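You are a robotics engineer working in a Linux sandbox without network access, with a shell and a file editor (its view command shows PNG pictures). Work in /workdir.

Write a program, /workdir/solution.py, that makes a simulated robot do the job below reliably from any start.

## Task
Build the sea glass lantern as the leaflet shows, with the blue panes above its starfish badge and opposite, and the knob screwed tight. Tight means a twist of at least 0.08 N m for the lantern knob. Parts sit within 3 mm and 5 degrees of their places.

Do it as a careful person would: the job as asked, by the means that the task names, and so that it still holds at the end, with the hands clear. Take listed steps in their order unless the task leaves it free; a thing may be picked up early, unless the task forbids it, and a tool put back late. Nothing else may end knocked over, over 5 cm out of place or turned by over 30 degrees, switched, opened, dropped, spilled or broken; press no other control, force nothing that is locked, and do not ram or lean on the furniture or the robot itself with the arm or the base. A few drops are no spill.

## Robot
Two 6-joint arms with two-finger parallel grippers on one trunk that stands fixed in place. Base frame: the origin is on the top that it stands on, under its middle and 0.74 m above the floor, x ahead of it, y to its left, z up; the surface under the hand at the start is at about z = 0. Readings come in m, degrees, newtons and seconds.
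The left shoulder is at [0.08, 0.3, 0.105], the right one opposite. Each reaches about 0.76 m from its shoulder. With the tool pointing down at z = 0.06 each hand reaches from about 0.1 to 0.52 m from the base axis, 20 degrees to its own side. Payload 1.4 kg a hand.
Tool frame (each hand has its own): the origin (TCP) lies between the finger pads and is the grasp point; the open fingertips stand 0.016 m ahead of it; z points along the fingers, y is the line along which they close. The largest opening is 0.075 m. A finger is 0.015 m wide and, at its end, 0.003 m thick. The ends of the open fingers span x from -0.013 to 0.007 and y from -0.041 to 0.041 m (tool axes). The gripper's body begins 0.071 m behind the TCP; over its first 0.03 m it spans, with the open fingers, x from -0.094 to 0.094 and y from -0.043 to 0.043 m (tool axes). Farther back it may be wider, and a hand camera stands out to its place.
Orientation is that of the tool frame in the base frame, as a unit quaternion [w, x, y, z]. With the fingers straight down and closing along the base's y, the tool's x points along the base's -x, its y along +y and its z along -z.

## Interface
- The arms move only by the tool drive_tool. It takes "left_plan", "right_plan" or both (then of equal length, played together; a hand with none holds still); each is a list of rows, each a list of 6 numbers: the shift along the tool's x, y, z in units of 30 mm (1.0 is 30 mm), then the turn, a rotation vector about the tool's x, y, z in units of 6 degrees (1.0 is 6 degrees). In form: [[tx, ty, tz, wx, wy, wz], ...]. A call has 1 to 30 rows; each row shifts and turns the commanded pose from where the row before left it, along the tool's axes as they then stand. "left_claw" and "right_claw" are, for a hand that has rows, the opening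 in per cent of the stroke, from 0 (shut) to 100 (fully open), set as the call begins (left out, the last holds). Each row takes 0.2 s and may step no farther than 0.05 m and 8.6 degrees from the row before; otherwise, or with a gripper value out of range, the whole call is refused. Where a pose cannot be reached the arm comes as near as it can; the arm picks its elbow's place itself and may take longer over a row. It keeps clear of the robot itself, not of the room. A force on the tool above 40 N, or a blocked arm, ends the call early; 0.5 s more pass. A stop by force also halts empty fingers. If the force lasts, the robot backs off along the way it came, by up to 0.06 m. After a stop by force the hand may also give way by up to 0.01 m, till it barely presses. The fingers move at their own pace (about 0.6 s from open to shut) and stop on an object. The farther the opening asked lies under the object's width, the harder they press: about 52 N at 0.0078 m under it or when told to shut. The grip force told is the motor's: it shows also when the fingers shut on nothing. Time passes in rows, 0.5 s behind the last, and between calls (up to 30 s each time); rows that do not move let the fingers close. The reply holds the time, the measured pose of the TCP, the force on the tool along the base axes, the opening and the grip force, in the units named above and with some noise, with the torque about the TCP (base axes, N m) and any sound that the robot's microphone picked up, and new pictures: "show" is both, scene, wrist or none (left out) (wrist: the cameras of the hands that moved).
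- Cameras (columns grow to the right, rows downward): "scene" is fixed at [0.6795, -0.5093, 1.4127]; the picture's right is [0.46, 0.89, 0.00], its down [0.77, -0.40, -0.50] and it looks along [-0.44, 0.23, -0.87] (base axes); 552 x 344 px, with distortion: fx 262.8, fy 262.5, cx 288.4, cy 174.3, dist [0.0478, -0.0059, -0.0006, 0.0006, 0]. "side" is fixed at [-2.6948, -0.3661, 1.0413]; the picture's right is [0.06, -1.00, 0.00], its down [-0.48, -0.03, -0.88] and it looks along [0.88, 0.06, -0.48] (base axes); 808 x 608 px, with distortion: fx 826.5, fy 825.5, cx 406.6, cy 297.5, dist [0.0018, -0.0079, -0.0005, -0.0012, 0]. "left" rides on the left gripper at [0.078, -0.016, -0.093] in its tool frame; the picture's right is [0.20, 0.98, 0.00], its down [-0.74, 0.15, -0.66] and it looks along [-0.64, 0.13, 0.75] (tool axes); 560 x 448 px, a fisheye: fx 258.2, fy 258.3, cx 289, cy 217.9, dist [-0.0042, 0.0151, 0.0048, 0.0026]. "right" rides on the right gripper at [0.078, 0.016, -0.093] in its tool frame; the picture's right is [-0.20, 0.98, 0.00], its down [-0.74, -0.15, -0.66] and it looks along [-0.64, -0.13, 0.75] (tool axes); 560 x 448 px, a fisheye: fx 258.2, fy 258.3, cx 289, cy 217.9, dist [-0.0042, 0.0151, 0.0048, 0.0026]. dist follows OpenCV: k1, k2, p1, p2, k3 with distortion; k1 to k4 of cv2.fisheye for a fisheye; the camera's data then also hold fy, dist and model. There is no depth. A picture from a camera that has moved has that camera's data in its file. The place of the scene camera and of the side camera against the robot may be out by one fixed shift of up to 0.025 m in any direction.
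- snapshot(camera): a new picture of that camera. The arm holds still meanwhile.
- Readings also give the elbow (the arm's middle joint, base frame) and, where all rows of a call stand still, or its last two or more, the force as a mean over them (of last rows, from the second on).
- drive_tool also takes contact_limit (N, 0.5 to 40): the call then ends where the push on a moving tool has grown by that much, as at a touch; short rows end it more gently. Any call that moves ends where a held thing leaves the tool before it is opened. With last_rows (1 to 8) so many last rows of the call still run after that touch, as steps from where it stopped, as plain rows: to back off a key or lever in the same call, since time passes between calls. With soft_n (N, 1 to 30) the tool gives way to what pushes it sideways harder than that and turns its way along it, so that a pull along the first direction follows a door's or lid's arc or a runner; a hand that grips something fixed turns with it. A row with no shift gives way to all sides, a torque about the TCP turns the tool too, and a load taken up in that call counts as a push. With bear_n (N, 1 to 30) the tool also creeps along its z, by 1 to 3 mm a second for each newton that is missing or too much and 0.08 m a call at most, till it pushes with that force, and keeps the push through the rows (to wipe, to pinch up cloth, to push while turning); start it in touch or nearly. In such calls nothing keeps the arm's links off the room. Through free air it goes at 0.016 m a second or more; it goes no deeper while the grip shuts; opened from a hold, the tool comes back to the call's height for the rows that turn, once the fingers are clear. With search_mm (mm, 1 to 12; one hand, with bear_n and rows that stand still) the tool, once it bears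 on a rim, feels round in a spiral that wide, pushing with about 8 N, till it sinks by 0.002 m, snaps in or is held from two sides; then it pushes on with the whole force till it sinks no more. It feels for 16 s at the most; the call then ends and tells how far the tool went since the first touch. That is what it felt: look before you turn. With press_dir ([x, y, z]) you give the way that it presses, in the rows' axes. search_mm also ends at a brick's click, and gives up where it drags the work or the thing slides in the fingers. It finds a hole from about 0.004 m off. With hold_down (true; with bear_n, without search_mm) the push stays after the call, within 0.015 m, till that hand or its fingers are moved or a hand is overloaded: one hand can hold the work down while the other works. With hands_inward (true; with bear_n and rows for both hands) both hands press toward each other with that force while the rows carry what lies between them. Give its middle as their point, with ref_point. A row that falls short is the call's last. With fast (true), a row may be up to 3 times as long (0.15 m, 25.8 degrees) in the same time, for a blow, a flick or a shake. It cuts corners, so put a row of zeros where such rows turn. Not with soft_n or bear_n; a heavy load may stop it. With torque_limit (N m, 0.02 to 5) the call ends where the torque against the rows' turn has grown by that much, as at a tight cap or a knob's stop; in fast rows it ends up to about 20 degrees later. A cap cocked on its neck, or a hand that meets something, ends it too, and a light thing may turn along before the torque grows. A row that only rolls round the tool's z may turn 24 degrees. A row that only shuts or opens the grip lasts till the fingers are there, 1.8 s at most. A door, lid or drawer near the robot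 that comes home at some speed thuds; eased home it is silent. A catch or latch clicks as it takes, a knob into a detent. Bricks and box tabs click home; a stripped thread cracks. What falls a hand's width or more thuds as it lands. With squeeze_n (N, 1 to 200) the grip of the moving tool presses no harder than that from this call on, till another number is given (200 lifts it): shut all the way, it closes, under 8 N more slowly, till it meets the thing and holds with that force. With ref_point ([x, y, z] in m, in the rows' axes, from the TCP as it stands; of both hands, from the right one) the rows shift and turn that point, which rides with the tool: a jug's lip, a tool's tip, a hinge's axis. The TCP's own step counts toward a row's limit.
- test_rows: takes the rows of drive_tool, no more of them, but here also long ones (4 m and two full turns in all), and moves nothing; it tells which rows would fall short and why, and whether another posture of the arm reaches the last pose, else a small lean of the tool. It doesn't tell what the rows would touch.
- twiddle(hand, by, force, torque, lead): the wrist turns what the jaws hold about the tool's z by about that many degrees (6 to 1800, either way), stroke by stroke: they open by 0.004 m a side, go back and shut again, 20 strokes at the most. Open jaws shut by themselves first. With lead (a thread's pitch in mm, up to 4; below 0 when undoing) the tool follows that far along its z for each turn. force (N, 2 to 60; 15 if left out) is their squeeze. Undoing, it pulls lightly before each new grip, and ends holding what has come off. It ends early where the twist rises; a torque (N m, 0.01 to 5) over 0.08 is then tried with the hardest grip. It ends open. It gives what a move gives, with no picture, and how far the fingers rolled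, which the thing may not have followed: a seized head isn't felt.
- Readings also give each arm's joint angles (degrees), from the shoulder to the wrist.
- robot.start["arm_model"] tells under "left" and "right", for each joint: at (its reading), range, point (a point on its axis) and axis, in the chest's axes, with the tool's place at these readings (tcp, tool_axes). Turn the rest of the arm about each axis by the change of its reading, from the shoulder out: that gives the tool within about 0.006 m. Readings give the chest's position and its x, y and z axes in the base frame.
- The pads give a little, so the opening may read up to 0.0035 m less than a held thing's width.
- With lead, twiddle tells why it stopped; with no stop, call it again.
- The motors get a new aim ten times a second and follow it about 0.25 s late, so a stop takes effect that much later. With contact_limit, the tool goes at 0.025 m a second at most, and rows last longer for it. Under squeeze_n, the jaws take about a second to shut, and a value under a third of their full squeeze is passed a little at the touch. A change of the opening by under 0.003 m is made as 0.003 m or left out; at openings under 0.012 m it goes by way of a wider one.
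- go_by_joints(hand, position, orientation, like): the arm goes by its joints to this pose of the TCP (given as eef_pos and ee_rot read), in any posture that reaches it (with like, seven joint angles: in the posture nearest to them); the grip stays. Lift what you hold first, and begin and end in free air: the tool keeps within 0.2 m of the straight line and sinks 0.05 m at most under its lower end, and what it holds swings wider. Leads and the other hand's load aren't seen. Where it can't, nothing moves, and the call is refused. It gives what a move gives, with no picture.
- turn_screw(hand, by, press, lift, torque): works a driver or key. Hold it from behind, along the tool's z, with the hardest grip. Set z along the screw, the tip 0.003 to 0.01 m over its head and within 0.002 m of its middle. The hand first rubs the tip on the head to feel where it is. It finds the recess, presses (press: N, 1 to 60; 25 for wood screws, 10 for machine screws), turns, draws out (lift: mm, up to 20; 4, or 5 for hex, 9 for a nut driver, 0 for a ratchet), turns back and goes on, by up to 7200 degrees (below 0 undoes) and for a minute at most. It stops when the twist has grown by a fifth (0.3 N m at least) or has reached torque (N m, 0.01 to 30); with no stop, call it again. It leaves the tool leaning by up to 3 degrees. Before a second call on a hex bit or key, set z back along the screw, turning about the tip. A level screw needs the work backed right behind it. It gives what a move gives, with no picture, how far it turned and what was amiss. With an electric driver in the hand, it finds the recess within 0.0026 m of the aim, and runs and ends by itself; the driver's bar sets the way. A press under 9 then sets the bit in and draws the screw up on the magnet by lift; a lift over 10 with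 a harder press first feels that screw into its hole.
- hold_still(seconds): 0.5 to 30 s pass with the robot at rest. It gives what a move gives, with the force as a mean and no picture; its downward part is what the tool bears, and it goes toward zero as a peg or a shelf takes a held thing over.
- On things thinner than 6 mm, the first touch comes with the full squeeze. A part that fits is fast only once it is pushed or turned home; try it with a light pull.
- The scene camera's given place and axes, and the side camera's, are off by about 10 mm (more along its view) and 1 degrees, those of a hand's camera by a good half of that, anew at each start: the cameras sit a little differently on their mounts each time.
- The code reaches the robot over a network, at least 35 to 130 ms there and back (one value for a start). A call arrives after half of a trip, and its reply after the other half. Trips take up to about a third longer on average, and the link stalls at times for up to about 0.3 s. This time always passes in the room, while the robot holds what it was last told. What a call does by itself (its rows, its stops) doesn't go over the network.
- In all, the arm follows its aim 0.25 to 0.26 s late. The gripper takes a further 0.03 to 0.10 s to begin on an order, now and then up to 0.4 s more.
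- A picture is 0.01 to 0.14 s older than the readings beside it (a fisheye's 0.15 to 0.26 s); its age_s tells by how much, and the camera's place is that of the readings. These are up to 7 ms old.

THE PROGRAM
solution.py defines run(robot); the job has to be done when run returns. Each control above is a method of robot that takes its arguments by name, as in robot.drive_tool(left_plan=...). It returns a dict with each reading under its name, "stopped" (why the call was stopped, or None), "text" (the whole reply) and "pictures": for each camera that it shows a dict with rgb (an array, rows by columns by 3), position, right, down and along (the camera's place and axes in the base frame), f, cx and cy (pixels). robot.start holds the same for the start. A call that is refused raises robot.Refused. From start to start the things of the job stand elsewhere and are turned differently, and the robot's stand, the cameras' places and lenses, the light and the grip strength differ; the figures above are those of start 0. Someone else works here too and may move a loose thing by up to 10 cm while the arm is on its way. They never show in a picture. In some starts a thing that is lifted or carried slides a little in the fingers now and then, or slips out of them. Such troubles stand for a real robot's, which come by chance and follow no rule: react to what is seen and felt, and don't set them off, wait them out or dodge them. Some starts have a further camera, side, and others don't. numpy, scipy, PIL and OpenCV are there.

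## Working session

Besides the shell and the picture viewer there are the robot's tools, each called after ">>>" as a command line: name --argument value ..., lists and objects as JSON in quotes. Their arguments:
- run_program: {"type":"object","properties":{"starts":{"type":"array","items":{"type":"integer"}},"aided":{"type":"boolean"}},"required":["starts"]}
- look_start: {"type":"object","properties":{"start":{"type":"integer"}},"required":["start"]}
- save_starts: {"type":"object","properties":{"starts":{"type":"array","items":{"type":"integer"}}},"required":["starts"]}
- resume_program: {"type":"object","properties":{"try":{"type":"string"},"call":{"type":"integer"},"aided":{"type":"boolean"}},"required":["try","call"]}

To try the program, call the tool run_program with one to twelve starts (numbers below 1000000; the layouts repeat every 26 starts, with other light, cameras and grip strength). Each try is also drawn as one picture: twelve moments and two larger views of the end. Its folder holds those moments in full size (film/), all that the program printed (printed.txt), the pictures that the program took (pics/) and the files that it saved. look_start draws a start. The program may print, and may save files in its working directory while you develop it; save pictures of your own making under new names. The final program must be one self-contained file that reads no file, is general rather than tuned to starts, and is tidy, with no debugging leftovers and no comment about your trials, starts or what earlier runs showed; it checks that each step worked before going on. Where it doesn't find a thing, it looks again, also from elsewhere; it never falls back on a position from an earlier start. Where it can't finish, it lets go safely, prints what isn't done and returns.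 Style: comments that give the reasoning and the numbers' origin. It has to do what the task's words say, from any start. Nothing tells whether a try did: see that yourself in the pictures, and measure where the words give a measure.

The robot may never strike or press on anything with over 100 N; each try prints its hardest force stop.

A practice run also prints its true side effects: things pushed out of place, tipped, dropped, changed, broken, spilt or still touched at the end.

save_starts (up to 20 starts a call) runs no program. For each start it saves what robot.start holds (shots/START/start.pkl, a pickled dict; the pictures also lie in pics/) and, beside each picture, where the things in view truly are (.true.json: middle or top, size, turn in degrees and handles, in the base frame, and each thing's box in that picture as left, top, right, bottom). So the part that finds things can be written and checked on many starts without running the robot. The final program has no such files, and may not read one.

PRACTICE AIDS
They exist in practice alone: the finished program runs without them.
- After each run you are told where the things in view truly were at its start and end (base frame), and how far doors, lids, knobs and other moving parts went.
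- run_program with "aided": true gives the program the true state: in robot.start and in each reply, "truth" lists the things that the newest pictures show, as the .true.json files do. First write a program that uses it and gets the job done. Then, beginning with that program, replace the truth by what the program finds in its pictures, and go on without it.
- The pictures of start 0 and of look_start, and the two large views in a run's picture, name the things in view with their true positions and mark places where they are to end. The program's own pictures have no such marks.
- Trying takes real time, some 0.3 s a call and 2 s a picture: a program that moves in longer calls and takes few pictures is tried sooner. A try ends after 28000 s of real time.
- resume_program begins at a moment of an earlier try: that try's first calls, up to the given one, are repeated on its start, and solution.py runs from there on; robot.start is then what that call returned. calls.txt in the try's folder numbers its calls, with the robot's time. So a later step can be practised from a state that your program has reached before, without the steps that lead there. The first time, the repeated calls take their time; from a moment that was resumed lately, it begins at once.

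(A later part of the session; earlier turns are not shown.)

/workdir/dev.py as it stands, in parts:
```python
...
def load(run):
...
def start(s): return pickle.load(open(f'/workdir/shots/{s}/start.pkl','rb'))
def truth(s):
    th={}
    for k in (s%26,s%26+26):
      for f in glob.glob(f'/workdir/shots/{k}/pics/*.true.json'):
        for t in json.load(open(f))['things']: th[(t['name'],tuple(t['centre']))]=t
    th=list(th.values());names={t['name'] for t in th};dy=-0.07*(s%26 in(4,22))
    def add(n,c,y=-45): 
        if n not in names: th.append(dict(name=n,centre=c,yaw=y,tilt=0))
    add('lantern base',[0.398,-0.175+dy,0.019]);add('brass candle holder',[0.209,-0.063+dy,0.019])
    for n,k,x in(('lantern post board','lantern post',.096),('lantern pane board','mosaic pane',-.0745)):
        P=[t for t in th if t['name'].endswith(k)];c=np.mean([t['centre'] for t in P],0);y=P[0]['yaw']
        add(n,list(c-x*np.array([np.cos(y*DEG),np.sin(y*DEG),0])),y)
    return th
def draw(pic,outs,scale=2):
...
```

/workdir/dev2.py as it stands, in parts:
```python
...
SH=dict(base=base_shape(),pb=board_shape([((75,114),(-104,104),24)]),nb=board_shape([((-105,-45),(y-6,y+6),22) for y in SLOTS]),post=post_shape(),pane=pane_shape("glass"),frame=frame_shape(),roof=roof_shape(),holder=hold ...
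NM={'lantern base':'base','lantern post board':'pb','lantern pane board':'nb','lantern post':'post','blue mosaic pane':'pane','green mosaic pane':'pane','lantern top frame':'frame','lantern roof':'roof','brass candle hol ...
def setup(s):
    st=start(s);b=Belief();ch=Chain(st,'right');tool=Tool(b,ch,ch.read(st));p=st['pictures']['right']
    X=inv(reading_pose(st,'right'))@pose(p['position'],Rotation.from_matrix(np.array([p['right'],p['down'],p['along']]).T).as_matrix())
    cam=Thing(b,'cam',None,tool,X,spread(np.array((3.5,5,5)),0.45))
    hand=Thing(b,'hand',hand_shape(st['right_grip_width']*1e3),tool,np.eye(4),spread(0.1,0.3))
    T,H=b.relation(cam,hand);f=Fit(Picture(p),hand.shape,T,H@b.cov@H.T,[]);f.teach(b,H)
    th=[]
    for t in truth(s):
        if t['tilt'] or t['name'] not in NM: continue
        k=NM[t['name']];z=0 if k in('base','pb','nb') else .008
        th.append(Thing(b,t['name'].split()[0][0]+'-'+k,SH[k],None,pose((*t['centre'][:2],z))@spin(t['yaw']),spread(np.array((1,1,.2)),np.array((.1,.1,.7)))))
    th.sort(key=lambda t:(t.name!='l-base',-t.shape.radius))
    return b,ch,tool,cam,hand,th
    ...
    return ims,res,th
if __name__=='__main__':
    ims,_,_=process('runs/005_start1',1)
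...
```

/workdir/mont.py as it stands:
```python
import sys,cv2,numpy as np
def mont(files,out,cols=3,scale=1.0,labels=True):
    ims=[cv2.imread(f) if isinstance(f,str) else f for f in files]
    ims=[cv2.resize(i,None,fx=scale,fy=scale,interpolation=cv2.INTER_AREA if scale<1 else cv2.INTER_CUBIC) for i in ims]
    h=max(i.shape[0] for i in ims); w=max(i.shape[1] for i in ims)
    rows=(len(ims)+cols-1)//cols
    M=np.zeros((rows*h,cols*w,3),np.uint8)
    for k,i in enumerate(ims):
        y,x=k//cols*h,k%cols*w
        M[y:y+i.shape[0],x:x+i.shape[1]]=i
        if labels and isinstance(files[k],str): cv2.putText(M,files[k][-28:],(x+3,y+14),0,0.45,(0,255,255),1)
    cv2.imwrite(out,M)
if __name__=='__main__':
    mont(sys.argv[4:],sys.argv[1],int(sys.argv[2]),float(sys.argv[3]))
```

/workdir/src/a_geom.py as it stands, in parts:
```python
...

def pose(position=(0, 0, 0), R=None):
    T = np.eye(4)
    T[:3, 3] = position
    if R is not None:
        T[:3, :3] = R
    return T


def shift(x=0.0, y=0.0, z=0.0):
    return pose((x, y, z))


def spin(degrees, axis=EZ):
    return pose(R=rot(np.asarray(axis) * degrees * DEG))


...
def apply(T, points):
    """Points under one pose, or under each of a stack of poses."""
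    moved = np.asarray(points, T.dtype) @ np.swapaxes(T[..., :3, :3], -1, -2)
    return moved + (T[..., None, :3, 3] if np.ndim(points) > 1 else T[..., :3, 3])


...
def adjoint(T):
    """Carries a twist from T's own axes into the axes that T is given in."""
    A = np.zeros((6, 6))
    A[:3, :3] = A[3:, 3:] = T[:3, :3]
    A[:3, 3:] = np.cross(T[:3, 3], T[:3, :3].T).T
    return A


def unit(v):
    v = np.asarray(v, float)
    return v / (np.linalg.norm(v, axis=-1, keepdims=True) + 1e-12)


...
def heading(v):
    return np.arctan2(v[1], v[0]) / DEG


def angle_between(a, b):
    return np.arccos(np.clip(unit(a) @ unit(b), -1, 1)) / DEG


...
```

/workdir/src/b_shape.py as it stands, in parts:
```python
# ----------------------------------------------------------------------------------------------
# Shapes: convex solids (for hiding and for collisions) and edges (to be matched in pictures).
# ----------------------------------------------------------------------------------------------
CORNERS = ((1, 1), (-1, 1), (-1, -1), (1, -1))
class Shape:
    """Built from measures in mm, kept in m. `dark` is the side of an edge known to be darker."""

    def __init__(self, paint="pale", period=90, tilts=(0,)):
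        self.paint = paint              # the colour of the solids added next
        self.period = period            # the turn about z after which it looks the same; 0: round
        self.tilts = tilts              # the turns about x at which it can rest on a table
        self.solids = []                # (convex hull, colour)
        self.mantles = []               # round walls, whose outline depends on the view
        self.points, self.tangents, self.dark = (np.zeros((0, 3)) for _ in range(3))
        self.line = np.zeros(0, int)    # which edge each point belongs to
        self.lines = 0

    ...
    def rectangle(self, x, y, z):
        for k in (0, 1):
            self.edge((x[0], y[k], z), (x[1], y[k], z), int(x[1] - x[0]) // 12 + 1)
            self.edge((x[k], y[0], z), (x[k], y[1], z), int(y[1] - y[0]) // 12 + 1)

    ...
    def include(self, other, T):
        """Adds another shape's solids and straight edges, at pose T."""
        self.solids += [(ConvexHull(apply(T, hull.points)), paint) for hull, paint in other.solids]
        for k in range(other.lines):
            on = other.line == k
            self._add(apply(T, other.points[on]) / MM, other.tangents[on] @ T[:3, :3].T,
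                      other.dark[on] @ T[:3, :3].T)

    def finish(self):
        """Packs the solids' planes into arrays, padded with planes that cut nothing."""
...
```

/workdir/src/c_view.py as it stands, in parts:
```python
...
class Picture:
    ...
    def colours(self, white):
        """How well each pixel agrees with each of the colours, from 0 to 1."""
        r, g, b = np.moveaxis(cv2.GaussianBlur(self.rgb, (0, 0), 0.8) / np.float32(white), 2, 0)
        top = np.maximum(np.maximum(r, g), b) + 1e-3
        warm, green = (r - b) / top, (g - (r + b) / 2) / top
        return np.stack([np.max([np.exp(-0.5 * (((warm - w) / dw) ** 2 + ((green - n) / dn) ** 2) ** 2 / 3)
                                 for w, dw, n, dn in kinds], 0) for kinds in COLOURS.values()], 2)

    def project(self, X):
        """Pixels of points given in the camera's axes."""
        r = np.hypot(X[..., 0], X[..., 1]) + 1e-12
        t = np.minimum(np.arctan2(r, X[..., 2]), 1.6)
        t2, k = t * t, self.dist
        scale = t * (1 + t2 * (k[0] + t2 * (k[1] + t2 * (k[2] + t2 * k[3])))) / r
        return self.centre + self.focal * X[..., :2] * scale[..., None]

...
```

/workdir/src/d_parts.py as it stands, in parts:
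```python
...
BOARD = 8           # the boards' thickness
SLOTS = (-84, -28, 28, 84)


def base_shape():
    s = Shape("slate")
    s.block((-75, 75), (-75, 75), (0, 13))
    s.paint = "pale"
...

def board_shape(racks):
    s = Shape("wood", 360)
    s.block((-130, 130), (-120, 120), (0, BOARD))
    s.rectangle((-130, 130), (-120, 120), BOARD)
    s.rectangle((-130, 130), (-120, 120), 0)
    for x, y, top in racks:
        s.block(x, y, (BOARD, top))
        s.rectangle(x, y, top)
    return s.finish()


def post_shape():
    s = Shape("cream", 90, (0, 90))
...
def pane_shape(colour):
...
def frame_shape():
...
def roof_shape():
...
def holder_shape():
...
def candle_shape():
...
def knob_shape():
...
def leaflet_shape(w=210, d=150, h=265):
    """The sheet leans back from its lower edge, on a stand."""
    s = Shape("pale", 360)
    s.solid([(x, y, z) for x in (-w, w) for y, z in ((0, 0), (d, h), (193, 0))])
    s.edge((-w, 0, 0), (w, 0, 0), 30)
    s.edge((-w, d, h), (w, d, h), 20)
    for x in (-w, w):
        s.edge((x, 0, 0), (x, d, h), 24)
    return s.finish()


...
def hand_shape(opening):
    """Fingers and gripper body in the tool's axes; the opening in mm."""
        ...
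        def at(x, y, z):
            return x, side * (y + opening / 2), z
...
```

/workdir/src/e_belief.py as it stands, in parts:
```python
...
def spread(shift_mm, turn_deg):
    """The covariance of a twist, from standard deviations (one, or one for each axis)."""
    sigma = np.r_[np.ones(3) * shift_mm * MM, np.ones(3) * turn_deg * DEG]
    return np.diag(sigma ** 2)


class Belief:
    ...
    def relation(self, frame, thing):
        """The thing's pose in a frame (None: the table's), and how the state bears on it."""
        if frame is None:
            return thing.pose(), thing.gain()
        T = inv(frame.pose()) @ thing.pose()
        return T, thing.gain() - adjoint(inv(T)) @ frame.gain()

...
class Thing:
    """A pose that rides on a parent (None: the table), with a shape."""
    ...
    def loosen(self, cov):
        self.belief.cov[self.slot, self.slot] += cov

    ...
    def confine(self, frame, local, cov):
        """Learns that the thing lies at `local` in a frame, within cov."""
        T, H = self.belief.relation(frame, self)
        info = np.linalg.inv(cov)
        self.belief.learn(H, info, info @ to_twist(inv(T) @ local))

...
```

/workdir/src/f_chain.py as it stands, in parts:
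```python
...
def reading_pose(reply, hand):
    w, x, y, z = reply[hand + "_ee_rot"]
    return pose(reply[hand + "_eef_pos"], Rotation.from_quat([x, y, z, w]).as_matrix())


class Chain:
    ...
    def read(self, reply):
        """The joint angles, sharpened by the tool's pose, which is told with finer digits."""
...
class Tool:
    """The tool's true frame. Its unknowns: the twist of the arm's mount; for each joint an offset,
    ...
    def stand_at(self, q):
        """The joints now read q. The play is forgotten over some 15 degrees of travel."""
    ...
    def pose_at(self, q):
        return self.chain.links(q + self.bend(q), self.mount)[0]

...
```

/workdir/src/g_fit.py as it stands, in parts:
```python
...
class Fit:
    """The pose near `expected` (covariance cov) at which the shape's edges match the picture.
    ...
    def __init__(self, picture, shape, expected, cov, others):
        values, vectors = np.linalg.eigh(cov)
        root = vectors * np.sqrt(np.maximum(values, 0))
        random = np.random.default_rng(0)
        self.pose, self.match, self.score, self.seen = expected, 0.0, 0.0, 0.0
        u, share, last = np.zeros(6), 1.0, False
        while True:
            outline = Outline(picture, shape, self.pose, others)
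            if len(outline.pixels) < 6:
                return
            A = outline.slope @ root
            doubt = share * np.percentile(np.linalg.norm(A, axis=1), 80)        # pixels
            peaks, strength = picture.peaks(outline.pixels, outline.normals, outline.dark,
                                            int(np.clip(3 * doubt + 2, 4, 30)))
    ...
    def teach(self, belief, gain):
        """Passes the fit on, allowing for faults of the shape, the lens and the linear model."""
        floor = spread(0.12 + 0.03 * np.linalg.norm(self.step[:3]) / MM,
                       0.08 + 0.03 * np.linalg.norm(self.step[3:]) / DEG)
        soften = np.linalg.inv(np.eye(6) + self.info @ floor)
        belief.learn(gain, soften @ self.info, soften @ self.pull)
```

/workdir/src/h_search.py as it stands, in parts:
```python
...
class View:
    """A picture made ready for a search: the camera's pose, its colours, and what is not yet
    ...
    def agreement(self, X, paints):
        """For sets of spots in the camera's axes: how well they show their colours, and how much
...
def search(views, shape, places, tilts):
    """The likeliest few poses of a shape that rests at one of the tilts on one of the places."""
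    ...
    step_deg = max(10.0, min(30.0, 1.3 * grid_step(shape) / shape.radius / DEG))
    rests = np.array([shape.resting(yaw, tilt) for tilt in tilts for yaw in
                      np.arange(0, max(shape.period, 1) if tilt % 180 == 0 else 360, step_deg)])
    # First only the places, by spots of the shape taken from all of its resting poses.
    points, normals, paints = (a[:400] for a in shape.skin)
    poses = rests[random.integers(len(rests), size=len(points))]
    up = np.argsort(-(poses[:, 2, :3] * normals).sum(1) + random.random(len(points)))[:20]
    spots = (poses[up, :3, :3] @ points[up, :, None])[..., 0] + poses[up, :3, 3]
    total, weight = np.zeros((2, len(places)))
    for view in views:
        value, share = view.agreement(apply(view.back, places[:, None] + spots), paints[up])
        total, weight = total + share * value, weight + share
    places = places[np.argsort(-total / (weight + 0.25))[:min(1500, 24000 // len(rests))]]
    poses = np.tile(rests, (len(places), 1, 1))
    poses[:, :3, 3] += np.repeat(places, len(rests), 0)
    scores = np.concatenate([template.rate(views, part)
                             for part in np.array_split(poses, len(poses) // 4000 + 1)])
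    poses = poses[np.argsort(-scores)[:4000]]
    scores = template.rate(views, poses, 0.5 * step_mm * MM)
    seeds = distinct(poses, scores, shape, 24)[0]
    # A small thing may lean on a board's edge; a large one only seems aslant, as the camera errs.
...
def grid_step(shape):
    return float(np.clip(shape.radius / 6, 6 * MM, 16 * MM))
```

View /workdir/v/a.png

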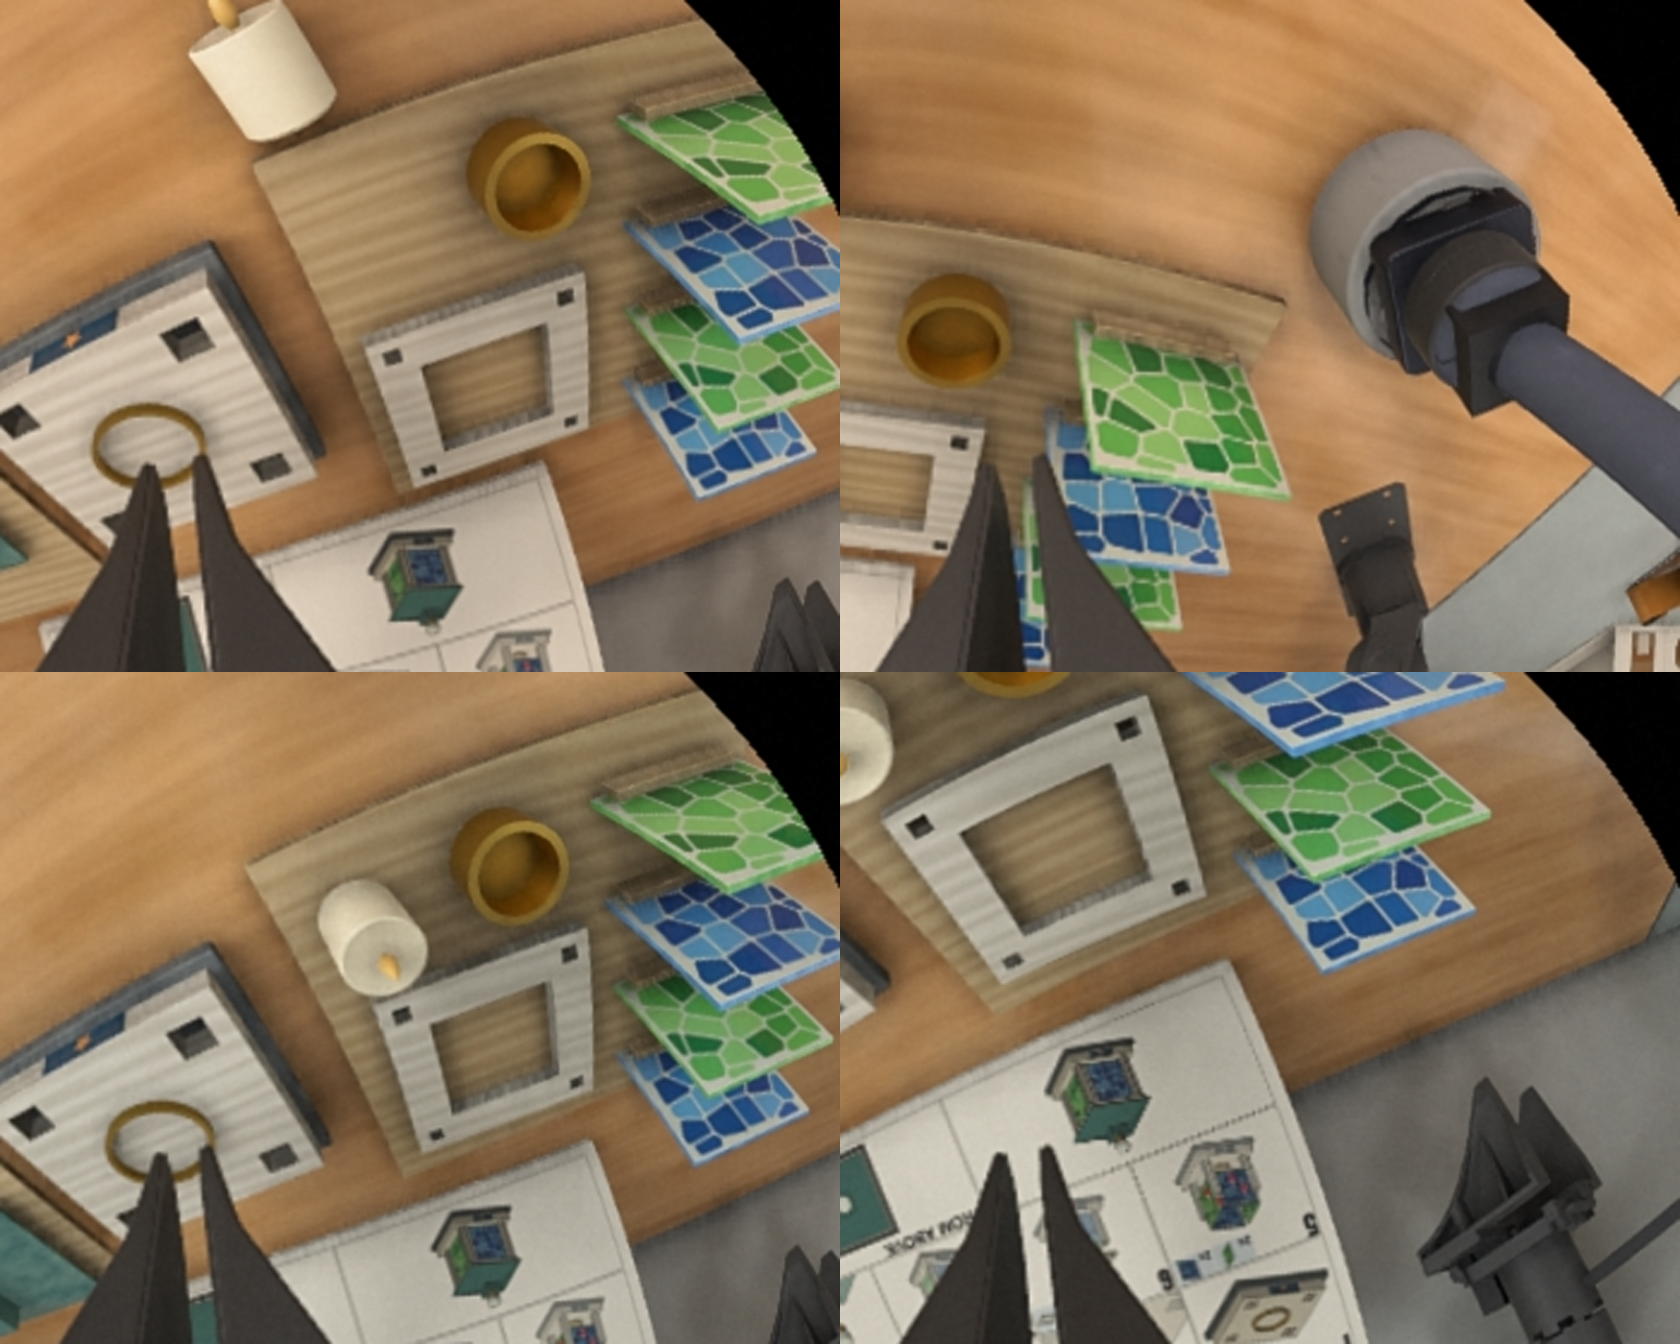

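```bash
cd /workdir; python - <<'E'
p='src/d_parts.py'; s=open(p).read()
s=s.replace('''def board_shape(racks):
    s = Shape("wood", 360)
''','''def board_shape(racks, load=None, seats=()):
    s = Shape("wood", 360, rough=4)
''').replace('''        s.rectangle(x, y, top)
    return s.finish()
''','''        s.rectangle(x, y, top)
    for seat in seats:
        s.include(load, seat)
    return s.finish()
''').replace('Shape("pale", 360)','Shape("pale", 360, rough=25)')
s=s.replace('''SLOTS = (-84, -28, 28, 84)
''','''SLOTS = (-84, -28, 28, 84)
POST_RACKS = [((75, 114), (-104, 104), 24)]
PANE_RACKS = [((-105, -45), (y - 6, y + 6), 22) for y in SLOTS]
POST_SEATS = [shift(96 * MM, y * MM, BOARD * MM) for y in SLOTS]
PANE_SEATS = [shift(-74.5 * MM, y * MM, BOARD * MM) for y in SLOTS]
''')
open(p,'w').write(s)
p='src/b_shape.py'; s=open(p).read()
s=s.replace('period=90, tilts=(0,)):','period=90, tilts=(0,), rough=1):').replace('''        self.solids = []  ''','''        self.rough = rough              # how much less exact than usual its measures are
        self.solids = []  ''')
open(p,'w').write(s)
p='src/g_fit.py'; s=open(p).read()
s=s.replace('''        self.pose, self.match, self.score, self.seen = expected, 0.0, 0.0, 0.0
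''','''        self.shape, self.pose = shape, expected
        self.match = self.score = self.seen = 0.0
''').replace('''        floor = spread(0.12 + 0.03 * np.linalg.norm(self.step[:3]) / MM,
                       0.08 + 0.03 * np.linalg.norm(self.step[3:]) / DEG)''','''        floor = spread(0.12 * self.shape.rough + 0.03 * np.linalg.norm(self.step[:3]) / MM,
                       0.08 * self.shape.rough + 0.03 * np.linalg.norm(self.step[3:]) / DEG)''')
open(p,'w').write(s)
E
cat > src/i_world.py <<'E'


# ----------------------------------------------------------------------------------------------
# The world as the right hand's camera shows it. The fixed cameras are too far off to help: a
# pixel of theirs is 3 to 5 mm, and the fits have 0.2 mm of play.
# ----------------------------------------------------------------------------------------------

def camera_pose(data):
    axes = np.transpose([data["right"], data["down"], data["along"]])
    return pose(data["position"], Rotation.from_matrix(axes).as_matrix())


def slack(thing, shift_mm, turn_deg):
    """The covariance of a shift, and of a turn about the thing's middle."""
    A = adjoint(shift(*thing.shape.middle))
    return A @ spread(shift_mm, turn_deg) @ A.T


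class Shot:
    """A picture, with the joint angles and the hand's shape that go with it."""

    def __init__(self, picture, q, hand):
        self.picture, self.q, self.hand = picture, q, hand


class World:
    def __init__(self, start):
        self.belief = Belief()
        self.chain = Chain(start, "right")
        self.tool = Tool(self.belief, self.chain, self.chain.read(start))
        data = start["pictures"]["right"]
        mount = inv(reading_pose(start, "right")) @ camera_pose(data)
        self.camera = Thing(self.belief, "camera", None, self.tool, mount,
                            spread(np.array([3.5, 5, 5]), 0.45))
        self.hand = Thing(self.belief, "hand", None, self.tool, cov=spread(0.1, 0.3))
        self.things = []
        self.floors = []                # (thing, half sizes, height) of tops that things stand on
        self.white = (1.03, 1.0, 0.92)  # warm room light, till the base's top tells better
        self.note(start)
        # The fingers show in every picture, and tell how the camera sits on its mount.
        self.track(self.hand, self.shot(start))

    def note(self, reply):
        self.tool.stand_at(self.chain.read(reply))
        self.hand.shape = hand_shape(round(reply["right_grip_width"] / MM, 1))

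    def shot(self, reply):
        return Shot(Picture(reply["pictures"]["right"]), self.tool.q, self.hand.shape)

    def add(self, name, shape, parent, local, cov):
        self.things.append(Thing(self.belief, name, shape, parent, local, cov))
        return self.things[-1]

    # Following things that are known.

    def fit(self, thing, shot, expected, cov):
        back = inv(self.camera.pose())
        others = [(other.shape, back @ other.pose()) for other in self.things if other is not thing]
        if thing is not self.hand:
            others.append((shot.hand, back @ self.hand.pose()))
        return Fit(shot.picture, thing.shape, expected, cov, others)

    def track(self, thing, shot, budged=None):
        """Learns from the thing's edges in a picture. If they match poorly where they are
        expected, it is also tried that the thing has budged, by about this covariance."""
        T, H = self.belief.relation(self.camera, thing)
        cov = H @ self.belief.cov @ H.T
        fit = self.fit(thing, shot, T, cov)
        if budged is not None and fit.seen > 8 and fit.match < 0.9:
            wide = self.fit(thing, shot, T, cov + budged)
            if wide.match > max(0.7, fit.match + 0.08) and wide.score > 1.1 * fit.score + 4:
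                thing.loosen(budged)
                fit = wide
        if fit.seen > 8 and fit.match > 0.55:
            fit.teach(self.belief, H)
        thing.fit = fit
        return fit

    def observe(self, shot, doubted=()):
        """Follows all things, the best known first, as they pin down the camera for the rest."""
        def doubt(thing):
            H = self.belief.relation(self.camera, thing)[1]
            return thing in doubted, np.trace((H @ self.belief.cov @ H.T)[3:, 3:]) * thing.shape.rough
        for thing in sorted(self.things, key=doubt):
            self.track(thing, shot, slack(thing, 4, 5) if thing in doubted else None)

    def replay(self, things, shots):
        """Follows these things through earlier pictures."""
        now = self.tool.q
        for shot in shots:
            self.tool.stand_at(shot.q)
            for thing in things:
                self.track(thing, shot)
        self.tool.stand_at(now)

    # Finding things.

    def floor(self, points):
        """The height of the table, board or base under each point."""
        height = np.zeros(len(points))
        for thing, half, top in self.floors:
            inside = (np.abs(apply(inv(thing.pose()), points)[:, :2]) < half).all(1)
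            height[inside] = top
        return height

    def view(self, shot, sought=None):
        flat = [thing for thing, _, top in self.floors if top <= BOARD * MM]
        tool = self.tool.pose_at(shot.q)
        covers = [(thing.shape, tool @ thing.local if thing.parent is self.hand else thing.pose())
                  for thing in self.things if thing is not sought and thing not in flat]
        return View(shot.picture, tool @ self.camera.local, self.white, covers + [(shot.hand, tool)])

    def seek(self, shape, shots, sought=None):
        """The pose at which the pictures show the shape, anywhere within the arm's reach, and the
        pictures in the order of how well they show it; None if they don't."""
        views = [self.view(shot, sought) for shot in shots]
        span = np.arange(-0.75, 0.75, grid_step(shape))
        places = np.array(np.meshgrid(span, span, 0.0)).reshape(3, -1).T
        places = places[(np.linalg.norm(places, axis=1) < 0.75) & (places[:, 0] > -0.15)]
        places[:, :2] += self.chain.points[0, :2]
        places[:, 2] = self.floor(places)
        best, found = 0.0, None
        for seed, score in list(zip(*search(views, shape, places, shape.tilts)))[:4]:
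            fits = []
            for shot, view in zip(shots, views):
                others = [(thing.shape, view.back @ thing.pose()) for thing in self.things
                          if thing is not sought and thing.parent is not self.hand]
                A = adjoint(shift(*shape.middle))
                cov = A @ spread(4 + shape.radius / (50 * MM), min(10.0, 0.25 / shape.radius)) @ A.T
                fits.append(Fit(shot.picture, shape, (view.back @ seed).astype(float), cov,
                                others + [(shot.hand, inv(self.camera.local))]))
            seen = np.array([fit.seen / np.linalg.norm(fit.pose[:3, 3]) for fit in fits]) + 1e-9
            match = seen @ [fit.match for fit in fits] / seen.sum()
            debug("  seed", seed[:3, 3].round(3), "%.2f %.2f" % (score, match))
            if match > 0.55 and score > 0.08 and score * match ** 2 > best:
                order = np.argsort(-seen * [fit.match for fit in fits])
                best = score * match ** 2
                found = inv(views[order[0]].back) @ fits[order[0]].pose, [shots[k] for k in order]
        return found

    def settle(self, thing):
        """A thing that lies wholly on one top, nearly as it would rest there, does rest there."""
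        T, shape = thing.pose(), thing.shape
        corners = apply(T, shape.corners)
        around = np.vstack([corners + 4 * MM * np.array([x, y, 0]) for x, y in CORNERS])
        floor = self.floor(around) if shape.period < 360 and shape.radius < 0.1 else np.zeros(1)
        tilt = angle_between(T[:3, 2], EZ)
        flat = min((0, 180), key=lambda rest: abs(rest - tilt))
        if np.ptp(floor) > 0 or flat not in shape.tilts or abs(tilt - flat) > 10:
            return
        axis = np.cross(T[:3, 2], EZ) * np.sign(90 - flat)
        level = pose(T[:3, 3], rot(unit(axis) * abs(tilt - flat) * DEG) @ T[:3, :3])
        level[2, 3] += floor[0] - apply(level, shape.corners)[:, 2].min()
        if abs(level[2, 3] - T[2, 3]) < 8 * MM + 0.2 * shape.radius:
            thing.confine(None, level, spread(np.array([500, 500, 0.2]), np.array([0.1, 0.1, 200])))

    def place(self, thing, found, riders=()):
        """Puts a thing where it was found, and refines that with the pictures that show it."""
        T, shots = found
        thing.put(None, T, slack(thing, 8 + thing.shape.radius / (8 * MM), 6))
        self.replay([thing, *riders], shots[:1])
        if thing.shape.radius > 0.1:
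            self.settle(thing)
        self.replay([thing, *riders], shots[1:])
        if thing.shape.radius <= 0.1:
            self.settle(thing)

    def samples(self, image_of, T, points, normal, shots):
        """What the pictures show at points of a face (own axes of pose T) that is turned to them."""
        values = []
        for shot in shots:
            view = self.view(shot, self.things[0])
            X = apply(view.back @ T, points)
            facing = -unit(X) @ (view.back @ T)[:3, :3] @ normal > 0.2
            pixels = shot.picture.project(X)
            values.append(shot.picture.at(image_of(view), pixels)[facing & (shot.picture.at(view.free, pixels) > 0)])
        return np.concatenate(values)
E
cat >> dev.py <<'E'
def debug(*a): print(*a)
E
cat > t.py <<'E'
from dev import *
import dev,sys
NM={'lantern base':'base','lantern post board':'pb','lantern pane board':'nb','lantern top frame':'frame','lantern roof':'roof','brass candle holder':'holder','battery candle':'candle','lantern knob':'knob'}
def boot(s,verbose=False):
    dev.debug=print if verbose else (lambda *a:None)
    w=World(start(s));V=[v for v in load(f'runs/007_start{s}') if v['hand']=='right']
    tr={NM[t['name']]:t for t in truth(s) if t['name'] in NM}
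    shots=[]
    for v in V:
        w.note(v['l']);shots.append(w.shot({'pictures':{'right':v['meta']}}))
    line='%d:'%s
    def rep(n,t):
        if t is None: return ' %s MISSING'%n
        if n not in tr: return ' %s'%n
        c=apply(t.pose(),t.shape.middle);e=(c-tr[n]['centre'])*1e3
        return ' %s %.0f,%.0f'%(n,np.hypot(*e[:2]),angle_between(t.pose()[:3,2],EZ)-tr[n]['tilt'])
    t0=time.time()
    sh=base_shape();f=w.seek(sh,shots[1:2]);base=w.add('base',sh,None,np.eye(4),spread(1,1))
    w.place(base,(f[0],sorted(shots,key=lambda x:abs(x.q-shots[1].q).sum())))
    w.floors.append((base,(.068,.068),.032))
    pts=np.array([(x,y,32) for x in(-55,-35,0,35,55) for y in(-36,36)])*MM
    wh=np.median(w.samples(lambda v:v.picture.rgb,base.pose(),pts,EZ,shots),0);w.white=wh/wh[1]
    line+=rep('base',base)
    bl=[]
    for k in range(4):
        v=w.samples(lambda v:v.colours[...,list(COLOURS).index('blue')],base.pose()@spin(90*k),np.array([(68,y,z) for y in(-15,-11,11,15) for z in(19,23,27)])*MM,EX,shots)
        bl.append(v.sum()/(len(v)+5))
    line+=' badge %s'%np.round(bl,2)
    for n,racks,ld,seats in(('nb',PANE_RACKS,pane_shape('glass'),PANE_SEATS),('pb',POST_RACKS,post_shape(),POST_SEATS)):
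        dev.debug(n);f=w.seek(board_shape(racks,ld,seats),shots);t=None
        if f:
            t=w.add(n,board_shape(racks),None,np.eye(4),spread(1,1))
            rs=[w.add(n+'r',ld,t,S,spread(np.array([1,.5,.2]),1)) for S in seats]
            w.place(t,f,rs);w.floors.append((t,(.13,.12),.008))
        line+=rep(n,t)
    for n,sh in(('leaflet',leaflet_shape()),('roof',roof_shape()),('frame',frame_shape()),('holder',holder_shape()),('candle',candle_shape()),('knob',knob_shape())):
        dev.debug(n);f=w.seek(sh,shots);t=None
        if f: t=w.add(n,sh,None,np.eye(4),spread(1,1));w.place(t,f)
        line+=rep(n,t)
    print(line,'%.0fs'%(time.time()-t0))
    return w,shots
if __name__=='__main__':
  for s in map(int,sys.argv[2:]):
    w,shots=boot(s,sys.argv[1]=='v')
    ims=[]
    for sh in shots:
        w.tool.stand_at(sh.q);w.hand.shape=sh.hand;w.observe(sh);ims.append(draw(sh.picture,[t.fit for t in w.things]))
    mont(ims,f'v/b{s}.png',3,0.6)
E
python t.py v 3
```

```text
  seed [ 0.402 -0.179 -0.005] 0.30 0.94
  seed [ 0.437 -0.205  0.   ] 0.15 0.48
  seed [0.484 0.03  0.02 ] 0.13 0.36
  seed [0.462 0.07  0.001] 0.13 0.38
nb
  seed [ 0.252  0.004 -0.001] 0.28 0.88
  seed [0.145 0.094 0.003] 0.19 0.78
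  seed [ 0.2   -0.043  0.007] 0.17 0.53
  seed [ 0.317  0.065 -0.004] 0.14 0.46
pb
  seed [ 0.582 -0.333 -0.002] 0.20 0.93
  seed [ 0.716 -0.465  0.004] 0.17 0.86
  seed [ 0.628 -0.289 -0.003] 0.14 0.67
  seed [ 0.757 -0.431 -0.024] 0.14 0.64
leaflet
  seed [ 0.509 -0.061  0.002] 0.39 0.97
  seed [0.755 0.143 0.006] 0.38 1.00
roof
  seed [ 0.537 -0.318  0.005] 0.37 0.85
  seed [ 0.506 -0.309  0.022] 0.24 0.64
  seed [ 0.581 -0.336 -0.017] 0.21 0.57
  seed [ 0.476 -0.314  0.038] 0.16 0.42
frame
  seed [ 0.312 -0.007  0.01 ] 0.38 1.00
  seed [ 0.394  0.049 -0.002] 0.24 0.51
  seed [0.482 0.048 0.009] 0.19 0.32
  seed [0.443 0.085 0.007] 0.19 0.40
holder
  seed [ 0.204 -0.063  0.024] 0.35 0.99
  seed [ 0.203 -0.07   0.008] 0.33 0.98
  seed [ 0.205 -0.062  0.014] 0.32 0.83
candle
  seed [ 0.417 -0.714  0.018] 0.18 0.26
  seed [ 0.441 -0.737  0.023] 0.13 0.32
  seed [ 0.479 -0.727  0.033] 0.11 0.30
  seed [ 0.528 -0.648  0.039] 0.08 0.28
knob
  seed [0.462 0.003 0.008] 0.30 0.66
  seed [0.443 0.038 0.006] 0.30 0.73
  seed [0.466 0.028 0.017] 0.29 0.86
  seed [0.431 0.042 0.008] 0.29 0.68
3: base 6,0 badge [0.   0.   0.87 0.  ] nb 8,0 pb 4,0 leaflet roof 3,0 frame 6,0 holder 7,180 candle MISSING knob 428,-80 13s
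```

View /workdir/v/b3.png

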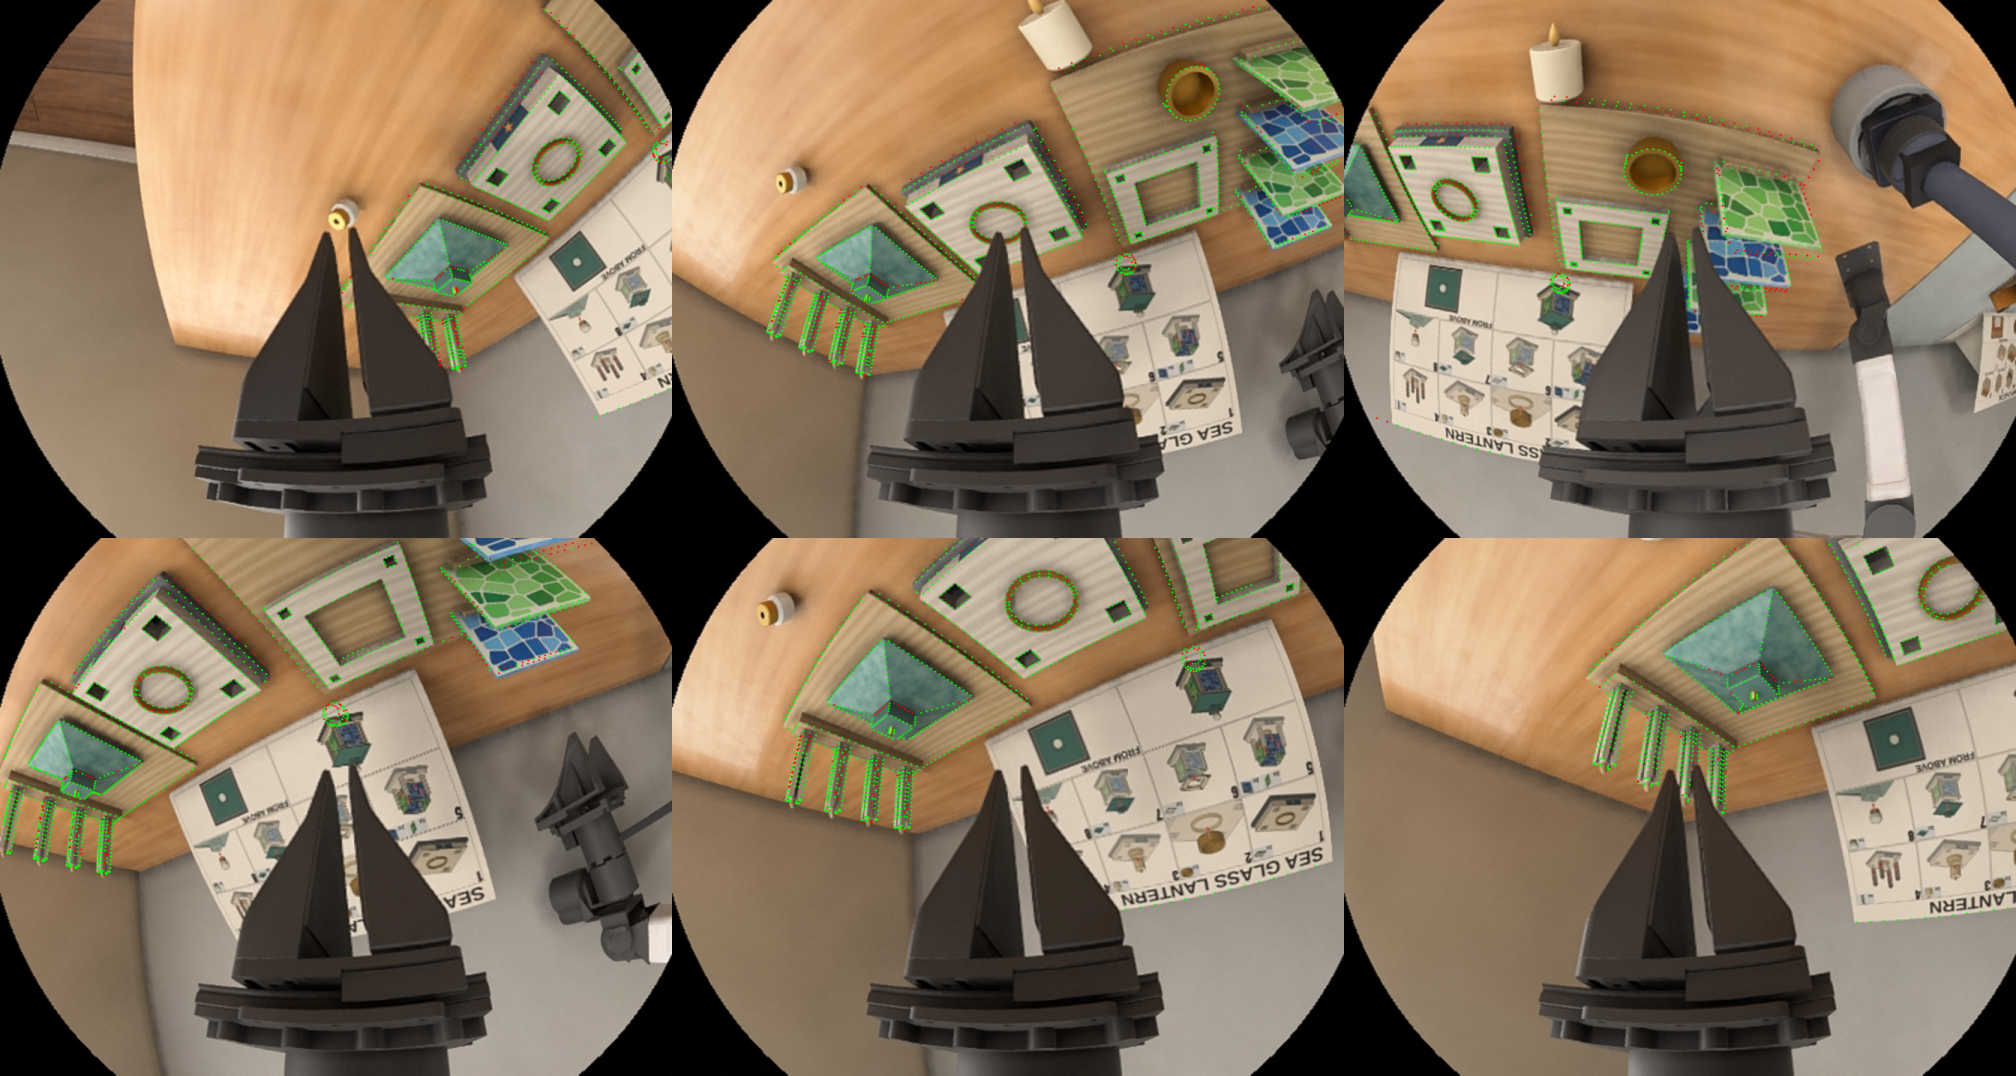

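```bash
cd /workdir; python - <<'E'
p='src/h_search.py'; s=open(p).read()
s=s.replace('''    total, weight = np.zeros((2, len(places)))
    for view in views:
        value, share = view.agreement(apply(view.back, places[:, None] + spots), paints[up])
        total, weight = total + share * value, weight + share
''','''    # The same colours all round it are those of a wall or a glare.
    turns = np.arange(len(up)) * 2 * np.pi / len(up)
    around = 1.7 * shape.radius * np.c_[np.cos(turns), np.sin(turns), 0 * turns]
    around[:, 2] = spots[:, 2].mean()
    total, weight = np.zeros((2, len(places)))
    for view in views:
        value, share = view.agreement(apply(view.back, places[:, None] + spots), paints[up])
        if shape.radius < 0.1:
            value *= 1 - 0.8 * view.agreement(apply(view.back, places[:, None] + around), paints[up])[0]
        total, weight = total + share * value, weight + share
''')
open(p,'w').write(s)
p='src/i_world.py'; s=open(p).read()
s=s.replace('''            debug("  seed", seed[:3, 3].round(3), "%.2f %.2f" % (score, match))
            if match > 0.55 and score > 0.08 and score * match ** 2 > best:
                order = np.argsort(-seen * [fit.match for fit in fits])
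                best = score * match ** 2
''','''            # Some 40 per cent of the edge points find a step by chance.
            worth = score * sum(max(fit.score - 0.6 * fit.seen, 0) for fit in fits) ** 0.5 * match
            debug("  seed", seed[:3, 3].round(3), "tilt %.0f colour %.2f match %.2f worth %.2f" % (angle_between(seed[:3, 2], EZ), score, match, worth))
            if match > 0.55 and score > 0.08 and worth > best:
                order = np.argsort(-seen * [fit.match for fit in fits])
                best = worth
''')
open(p,'w').write(s)
E
python t.py v 3 | tail -22; python t.py q 0 4 10 11 16 18 19 20 21 22 25
```

```text
  seed [ 0.577 -0.329 -0.014] tilt 6 colour 0.21 match 0.63 worth 1.60
  seed [ 0.617 -0.315 -0.048] tilt 7 colour 0.18 match 0.00 worth 0.00
frame
  seed [ 0.312 -0.008  0.009] tilt 2 colour 0.39 match 1.00 worth 8.36
  seed [0.398 0.057 0.002] tilt 16 colour 0.20 match 0.48 worth 0.68
  seed [0.242 0.055 0.003] tilt 7 colour 0.18 match 0.77 worth 1.78
  seed [ 0.412  0.031 -0.001] tilt 13 colour 0.13 match 0.48 worth 0.55
holder
  seed [ 0.203 -0.067  0.028] tilt 178 colour 0.36 match 0.98 worth 2.69
  seed [ 0.203 -0.07   0.008] tilt 10 colour 0.33 match 0.98 worth 3.39
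  seed [ 0.204 -0.079  0.029] tilt 126 colour 0.31 match 0.81 worth 1.69
candle
  seed [ 0.222 -0.168  0.016] tilt 95 colour 0.46 match 0.98 worth 4.37
  seed [ 0.224 -0.194  0.021] tilt 95 colour 0.32 match 0.73 worth 1.65
  seed [ 0.418 -0.724  0.006] tilt 82 colour 0.17 match 0.29 worth 0.11
  seed [ 0.455 -0.742  0.03 ] tilt 108 colour 0.16 match 0.35 worth 0.14
knob
  seed [-0.036 -0.035 -0.001] tilt 49 colour 0.23 match 0.52 worth 0.52
  seed [ 0.029 -0.031  0.006] tilt 24 colour 0.21 match 0.39 worth 0.18
  seed [ 0.036 -0.004  0.013] tilt 67 colour 0.21 match 0.52 worth 0.48
  seed [ 0.019 -0.029  0.014] tilt 98 colour 0.20 match 0.45 worth 0.34
3: base 6,0 badge [0.   0.   0.87 0.  ] nb 8,0 pb 4,0 leaflet roof 3,0 frame 6,0 holder 7,0 candle 4,1 knob MISSING 14s
0: base 13,0 badge [0.   0.   0.85 0.  ] nb 16,0 pb 23,0 leaflet roof 23,0 frame 14,0 holder 14,0 candle 12,0 knob 19,1 13s
4: base 12,0 badge [0.  0.  0.7 0. ] nb 13,0 pb 10,0 leaflet roof 12,0 frame 15,0 holder 16,-0 candle MISSING knob 13,30 14s
10: base 6,0 badge [0.   0.   0.89 0.  ] nb 9,0 pb 10,0 leaflet roof 9,0 frame 9,0 holder 10,0 candle 9,0 knob 10,-0 14s
11: base 19,0 badge [0.   0.   0.89 0.  ] nb 15,0 pb 232,15 leaflet roof 21,0 frame 17,0 holder 18,0 candle MISSING knob 20,0 14s
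16: base 3,0 badge [0.   0.   0.84 0.  ] nb 22,0 pb 10,0 leaflet roof 9,0 frame 6,0 holder 3,0 candle 2,1 knob 9,52 13s
18: base 3,0 badge [0.   0.   0.85 0.  ] nb 8,0 pb 9,0 leaflet roof 10,0 frame 8,0 holder 5,-1 candle 6,0 knob 5,34 13s
19: base 6,0 badge [0.   0.   0.85 0.  ] nb 5,0 pb 4,0 leaflet roof 5,0 frame 4,0 holder 5,0 candle MISSING knob MISSING 13s
20: base 5,0 badge [0.   0.   0.83 0.  ] nb 5,0 pb 9,0 leaflet roof 9,0 frame 6,0 holder 5,0 candle 6,1 knob 7,33 13s
21: base 13,0 badge [0.   0.   0.85 0.  ] nb 7,0 pb 12,0 leaflet roof 10,0 frame 7,0 holder 8,0 candle 16,100 knob 11,31 13s
22: base 16,0 badge [0.   0.   0.78 0.  ] nb 11,0 pb 15,0 leaflet roof 16,0 frame 12,0 holder 14,0 candle MISSING knob 17,0 13s
25: base 6,0 badge [0.   0.   0.87 0.  ] nb 9,0 pb 10,0 leaflet roof 12,1 frame 7,0 holder 6,0 candle MISSING knob 8,0 13s
```

```bash
cd /workdir; cat > t2.py <<'E'
from t import *
ims=[]
for s,name in ((19,'battery candle'),(25,'battery candle'),(4,'battery candle'),(11,'battery candle'),(22,'battery candle'),(19,'lantern knob'),(3,'lantern knob'),(16,'lantern knob')):
    w,shots=boot(s)
    tr={t['name']:t for t in truth(s)}
    B=w.things[0].pose();B=B@spin(-90*round((heading(B[:3,0])+45)/90))@inv(pose((*tr['lantern base']['centre'][:2],0))@spin(-45))
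    c=apply(B,np.array(tr[name]['centre']));print(s,tr[name]['centre'],tr[name]['tilt'],np.round(w.white,2))
    got=[]
    for sh in shots:
        v=w.view(sh);X=apply(v.back,c);p=sh.picture.project(X)
        if sh.picture.at(sh.picture.valid,p[None])[0]:
            k=list(COLOURS).index('cream' if 'candle' in name else 'brass');k2=list(COLOURS).index('pale')
            a=cv2.getRectSubPix(sh.picture.rgb[...,::-1].astype('u1'),(80,80),tuple(map(float,p)))
            b=cv2.getRectSubPix(np.dstack([v.colours[...,k2]*255,v.free*80,v.colours[...,k]*255]).astype('u1'),(80,80),tuple(map(float,p)))
            got+=[a,b]
    ims+=(got+[np.zeros((80,80,3),'u1')]*8)[:8]
mont(ims,'v/a.png',8,2)
E
python t2.py | cut -c1-150
```

```text
19: base 6,0 badge [0.   0.   0.85 0.  ] nb 5,0 pb 4,0 leaflet roof 5,0 frame 4,0 holder 5,0 candle MISSING knob MISSING 14s
19 [0.185, -0.172, 0.019] 90 [0.99 1.   0.96]
25: base 6,0 badge [0.   0.   0.87 0.  ] nb 9,0 pb 10,0 leaflet roof 12,1 frame 7,0 holder 6,0 candle MISSING knob 8,0 14s
25 [0.193, -0.178, 0.019] 90 [1.06 1.   0.88]
4: base 12,0 badge [0.  0.  0.7 0. ] nb 13,0 pb 10,0 leaflet roof 12,0 frame 15,0 holder 16,-0 candle MISSING knob 13,30 14s
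4 [0.247, -0.208, 0.037] 0 [1.08 1.   0.88]
11: base 19,0 badge [0.   0.   0.89 0.  ] nb 15,0 pb 232,15 leaflet roof 21,0 frame 17,0 holder 18,0 candle MISSING knob 20,0 14s
11 [0.21, -0.151, 0.033] 20 [0.99 1.   0.93]
22: base 16,0 badge [0.   0.   0.78 0.  ] nb 11,0 pb 15,0 leaflet roof 16,0 frame 12,0 holder 14,0 candle MISSING knob 17,0 14s
22 [0.095, -0.108, 0.033] 18 [1.04 1.   0.9 ]
19: base 6,0 badge [0.   0.   0.85 0.  ] nb 5,0 pb 4,0 leaflet roof 5,0 frame 4,0 holder 5,0 candle MISSING knob MISSING 13s
19 [0.394, -0.408, 0.016] 146 [0.99 1.   0.96]
3: base 6,0 badge [0.   0.   0.87 0.  ] nb 8,0 pb 4,0 leaflet roof 3,0 frame 6,0 holder 7,0 candle 4,1 knob MISSING 14s
3 [0.399, -0.407, 0.016] 146 [1.08 1.   0.88]
16: base 3,0 badge [0.   0.   0.84 0.  ] nb 22,0 pb 10,0 leaflet roof 9,0 frame 6,0 holder 3,0 candle 2,1 knob 9,52 14s
16 [0.496, -0.381, 0.024] 0 [1.01 1.   0.93]
```

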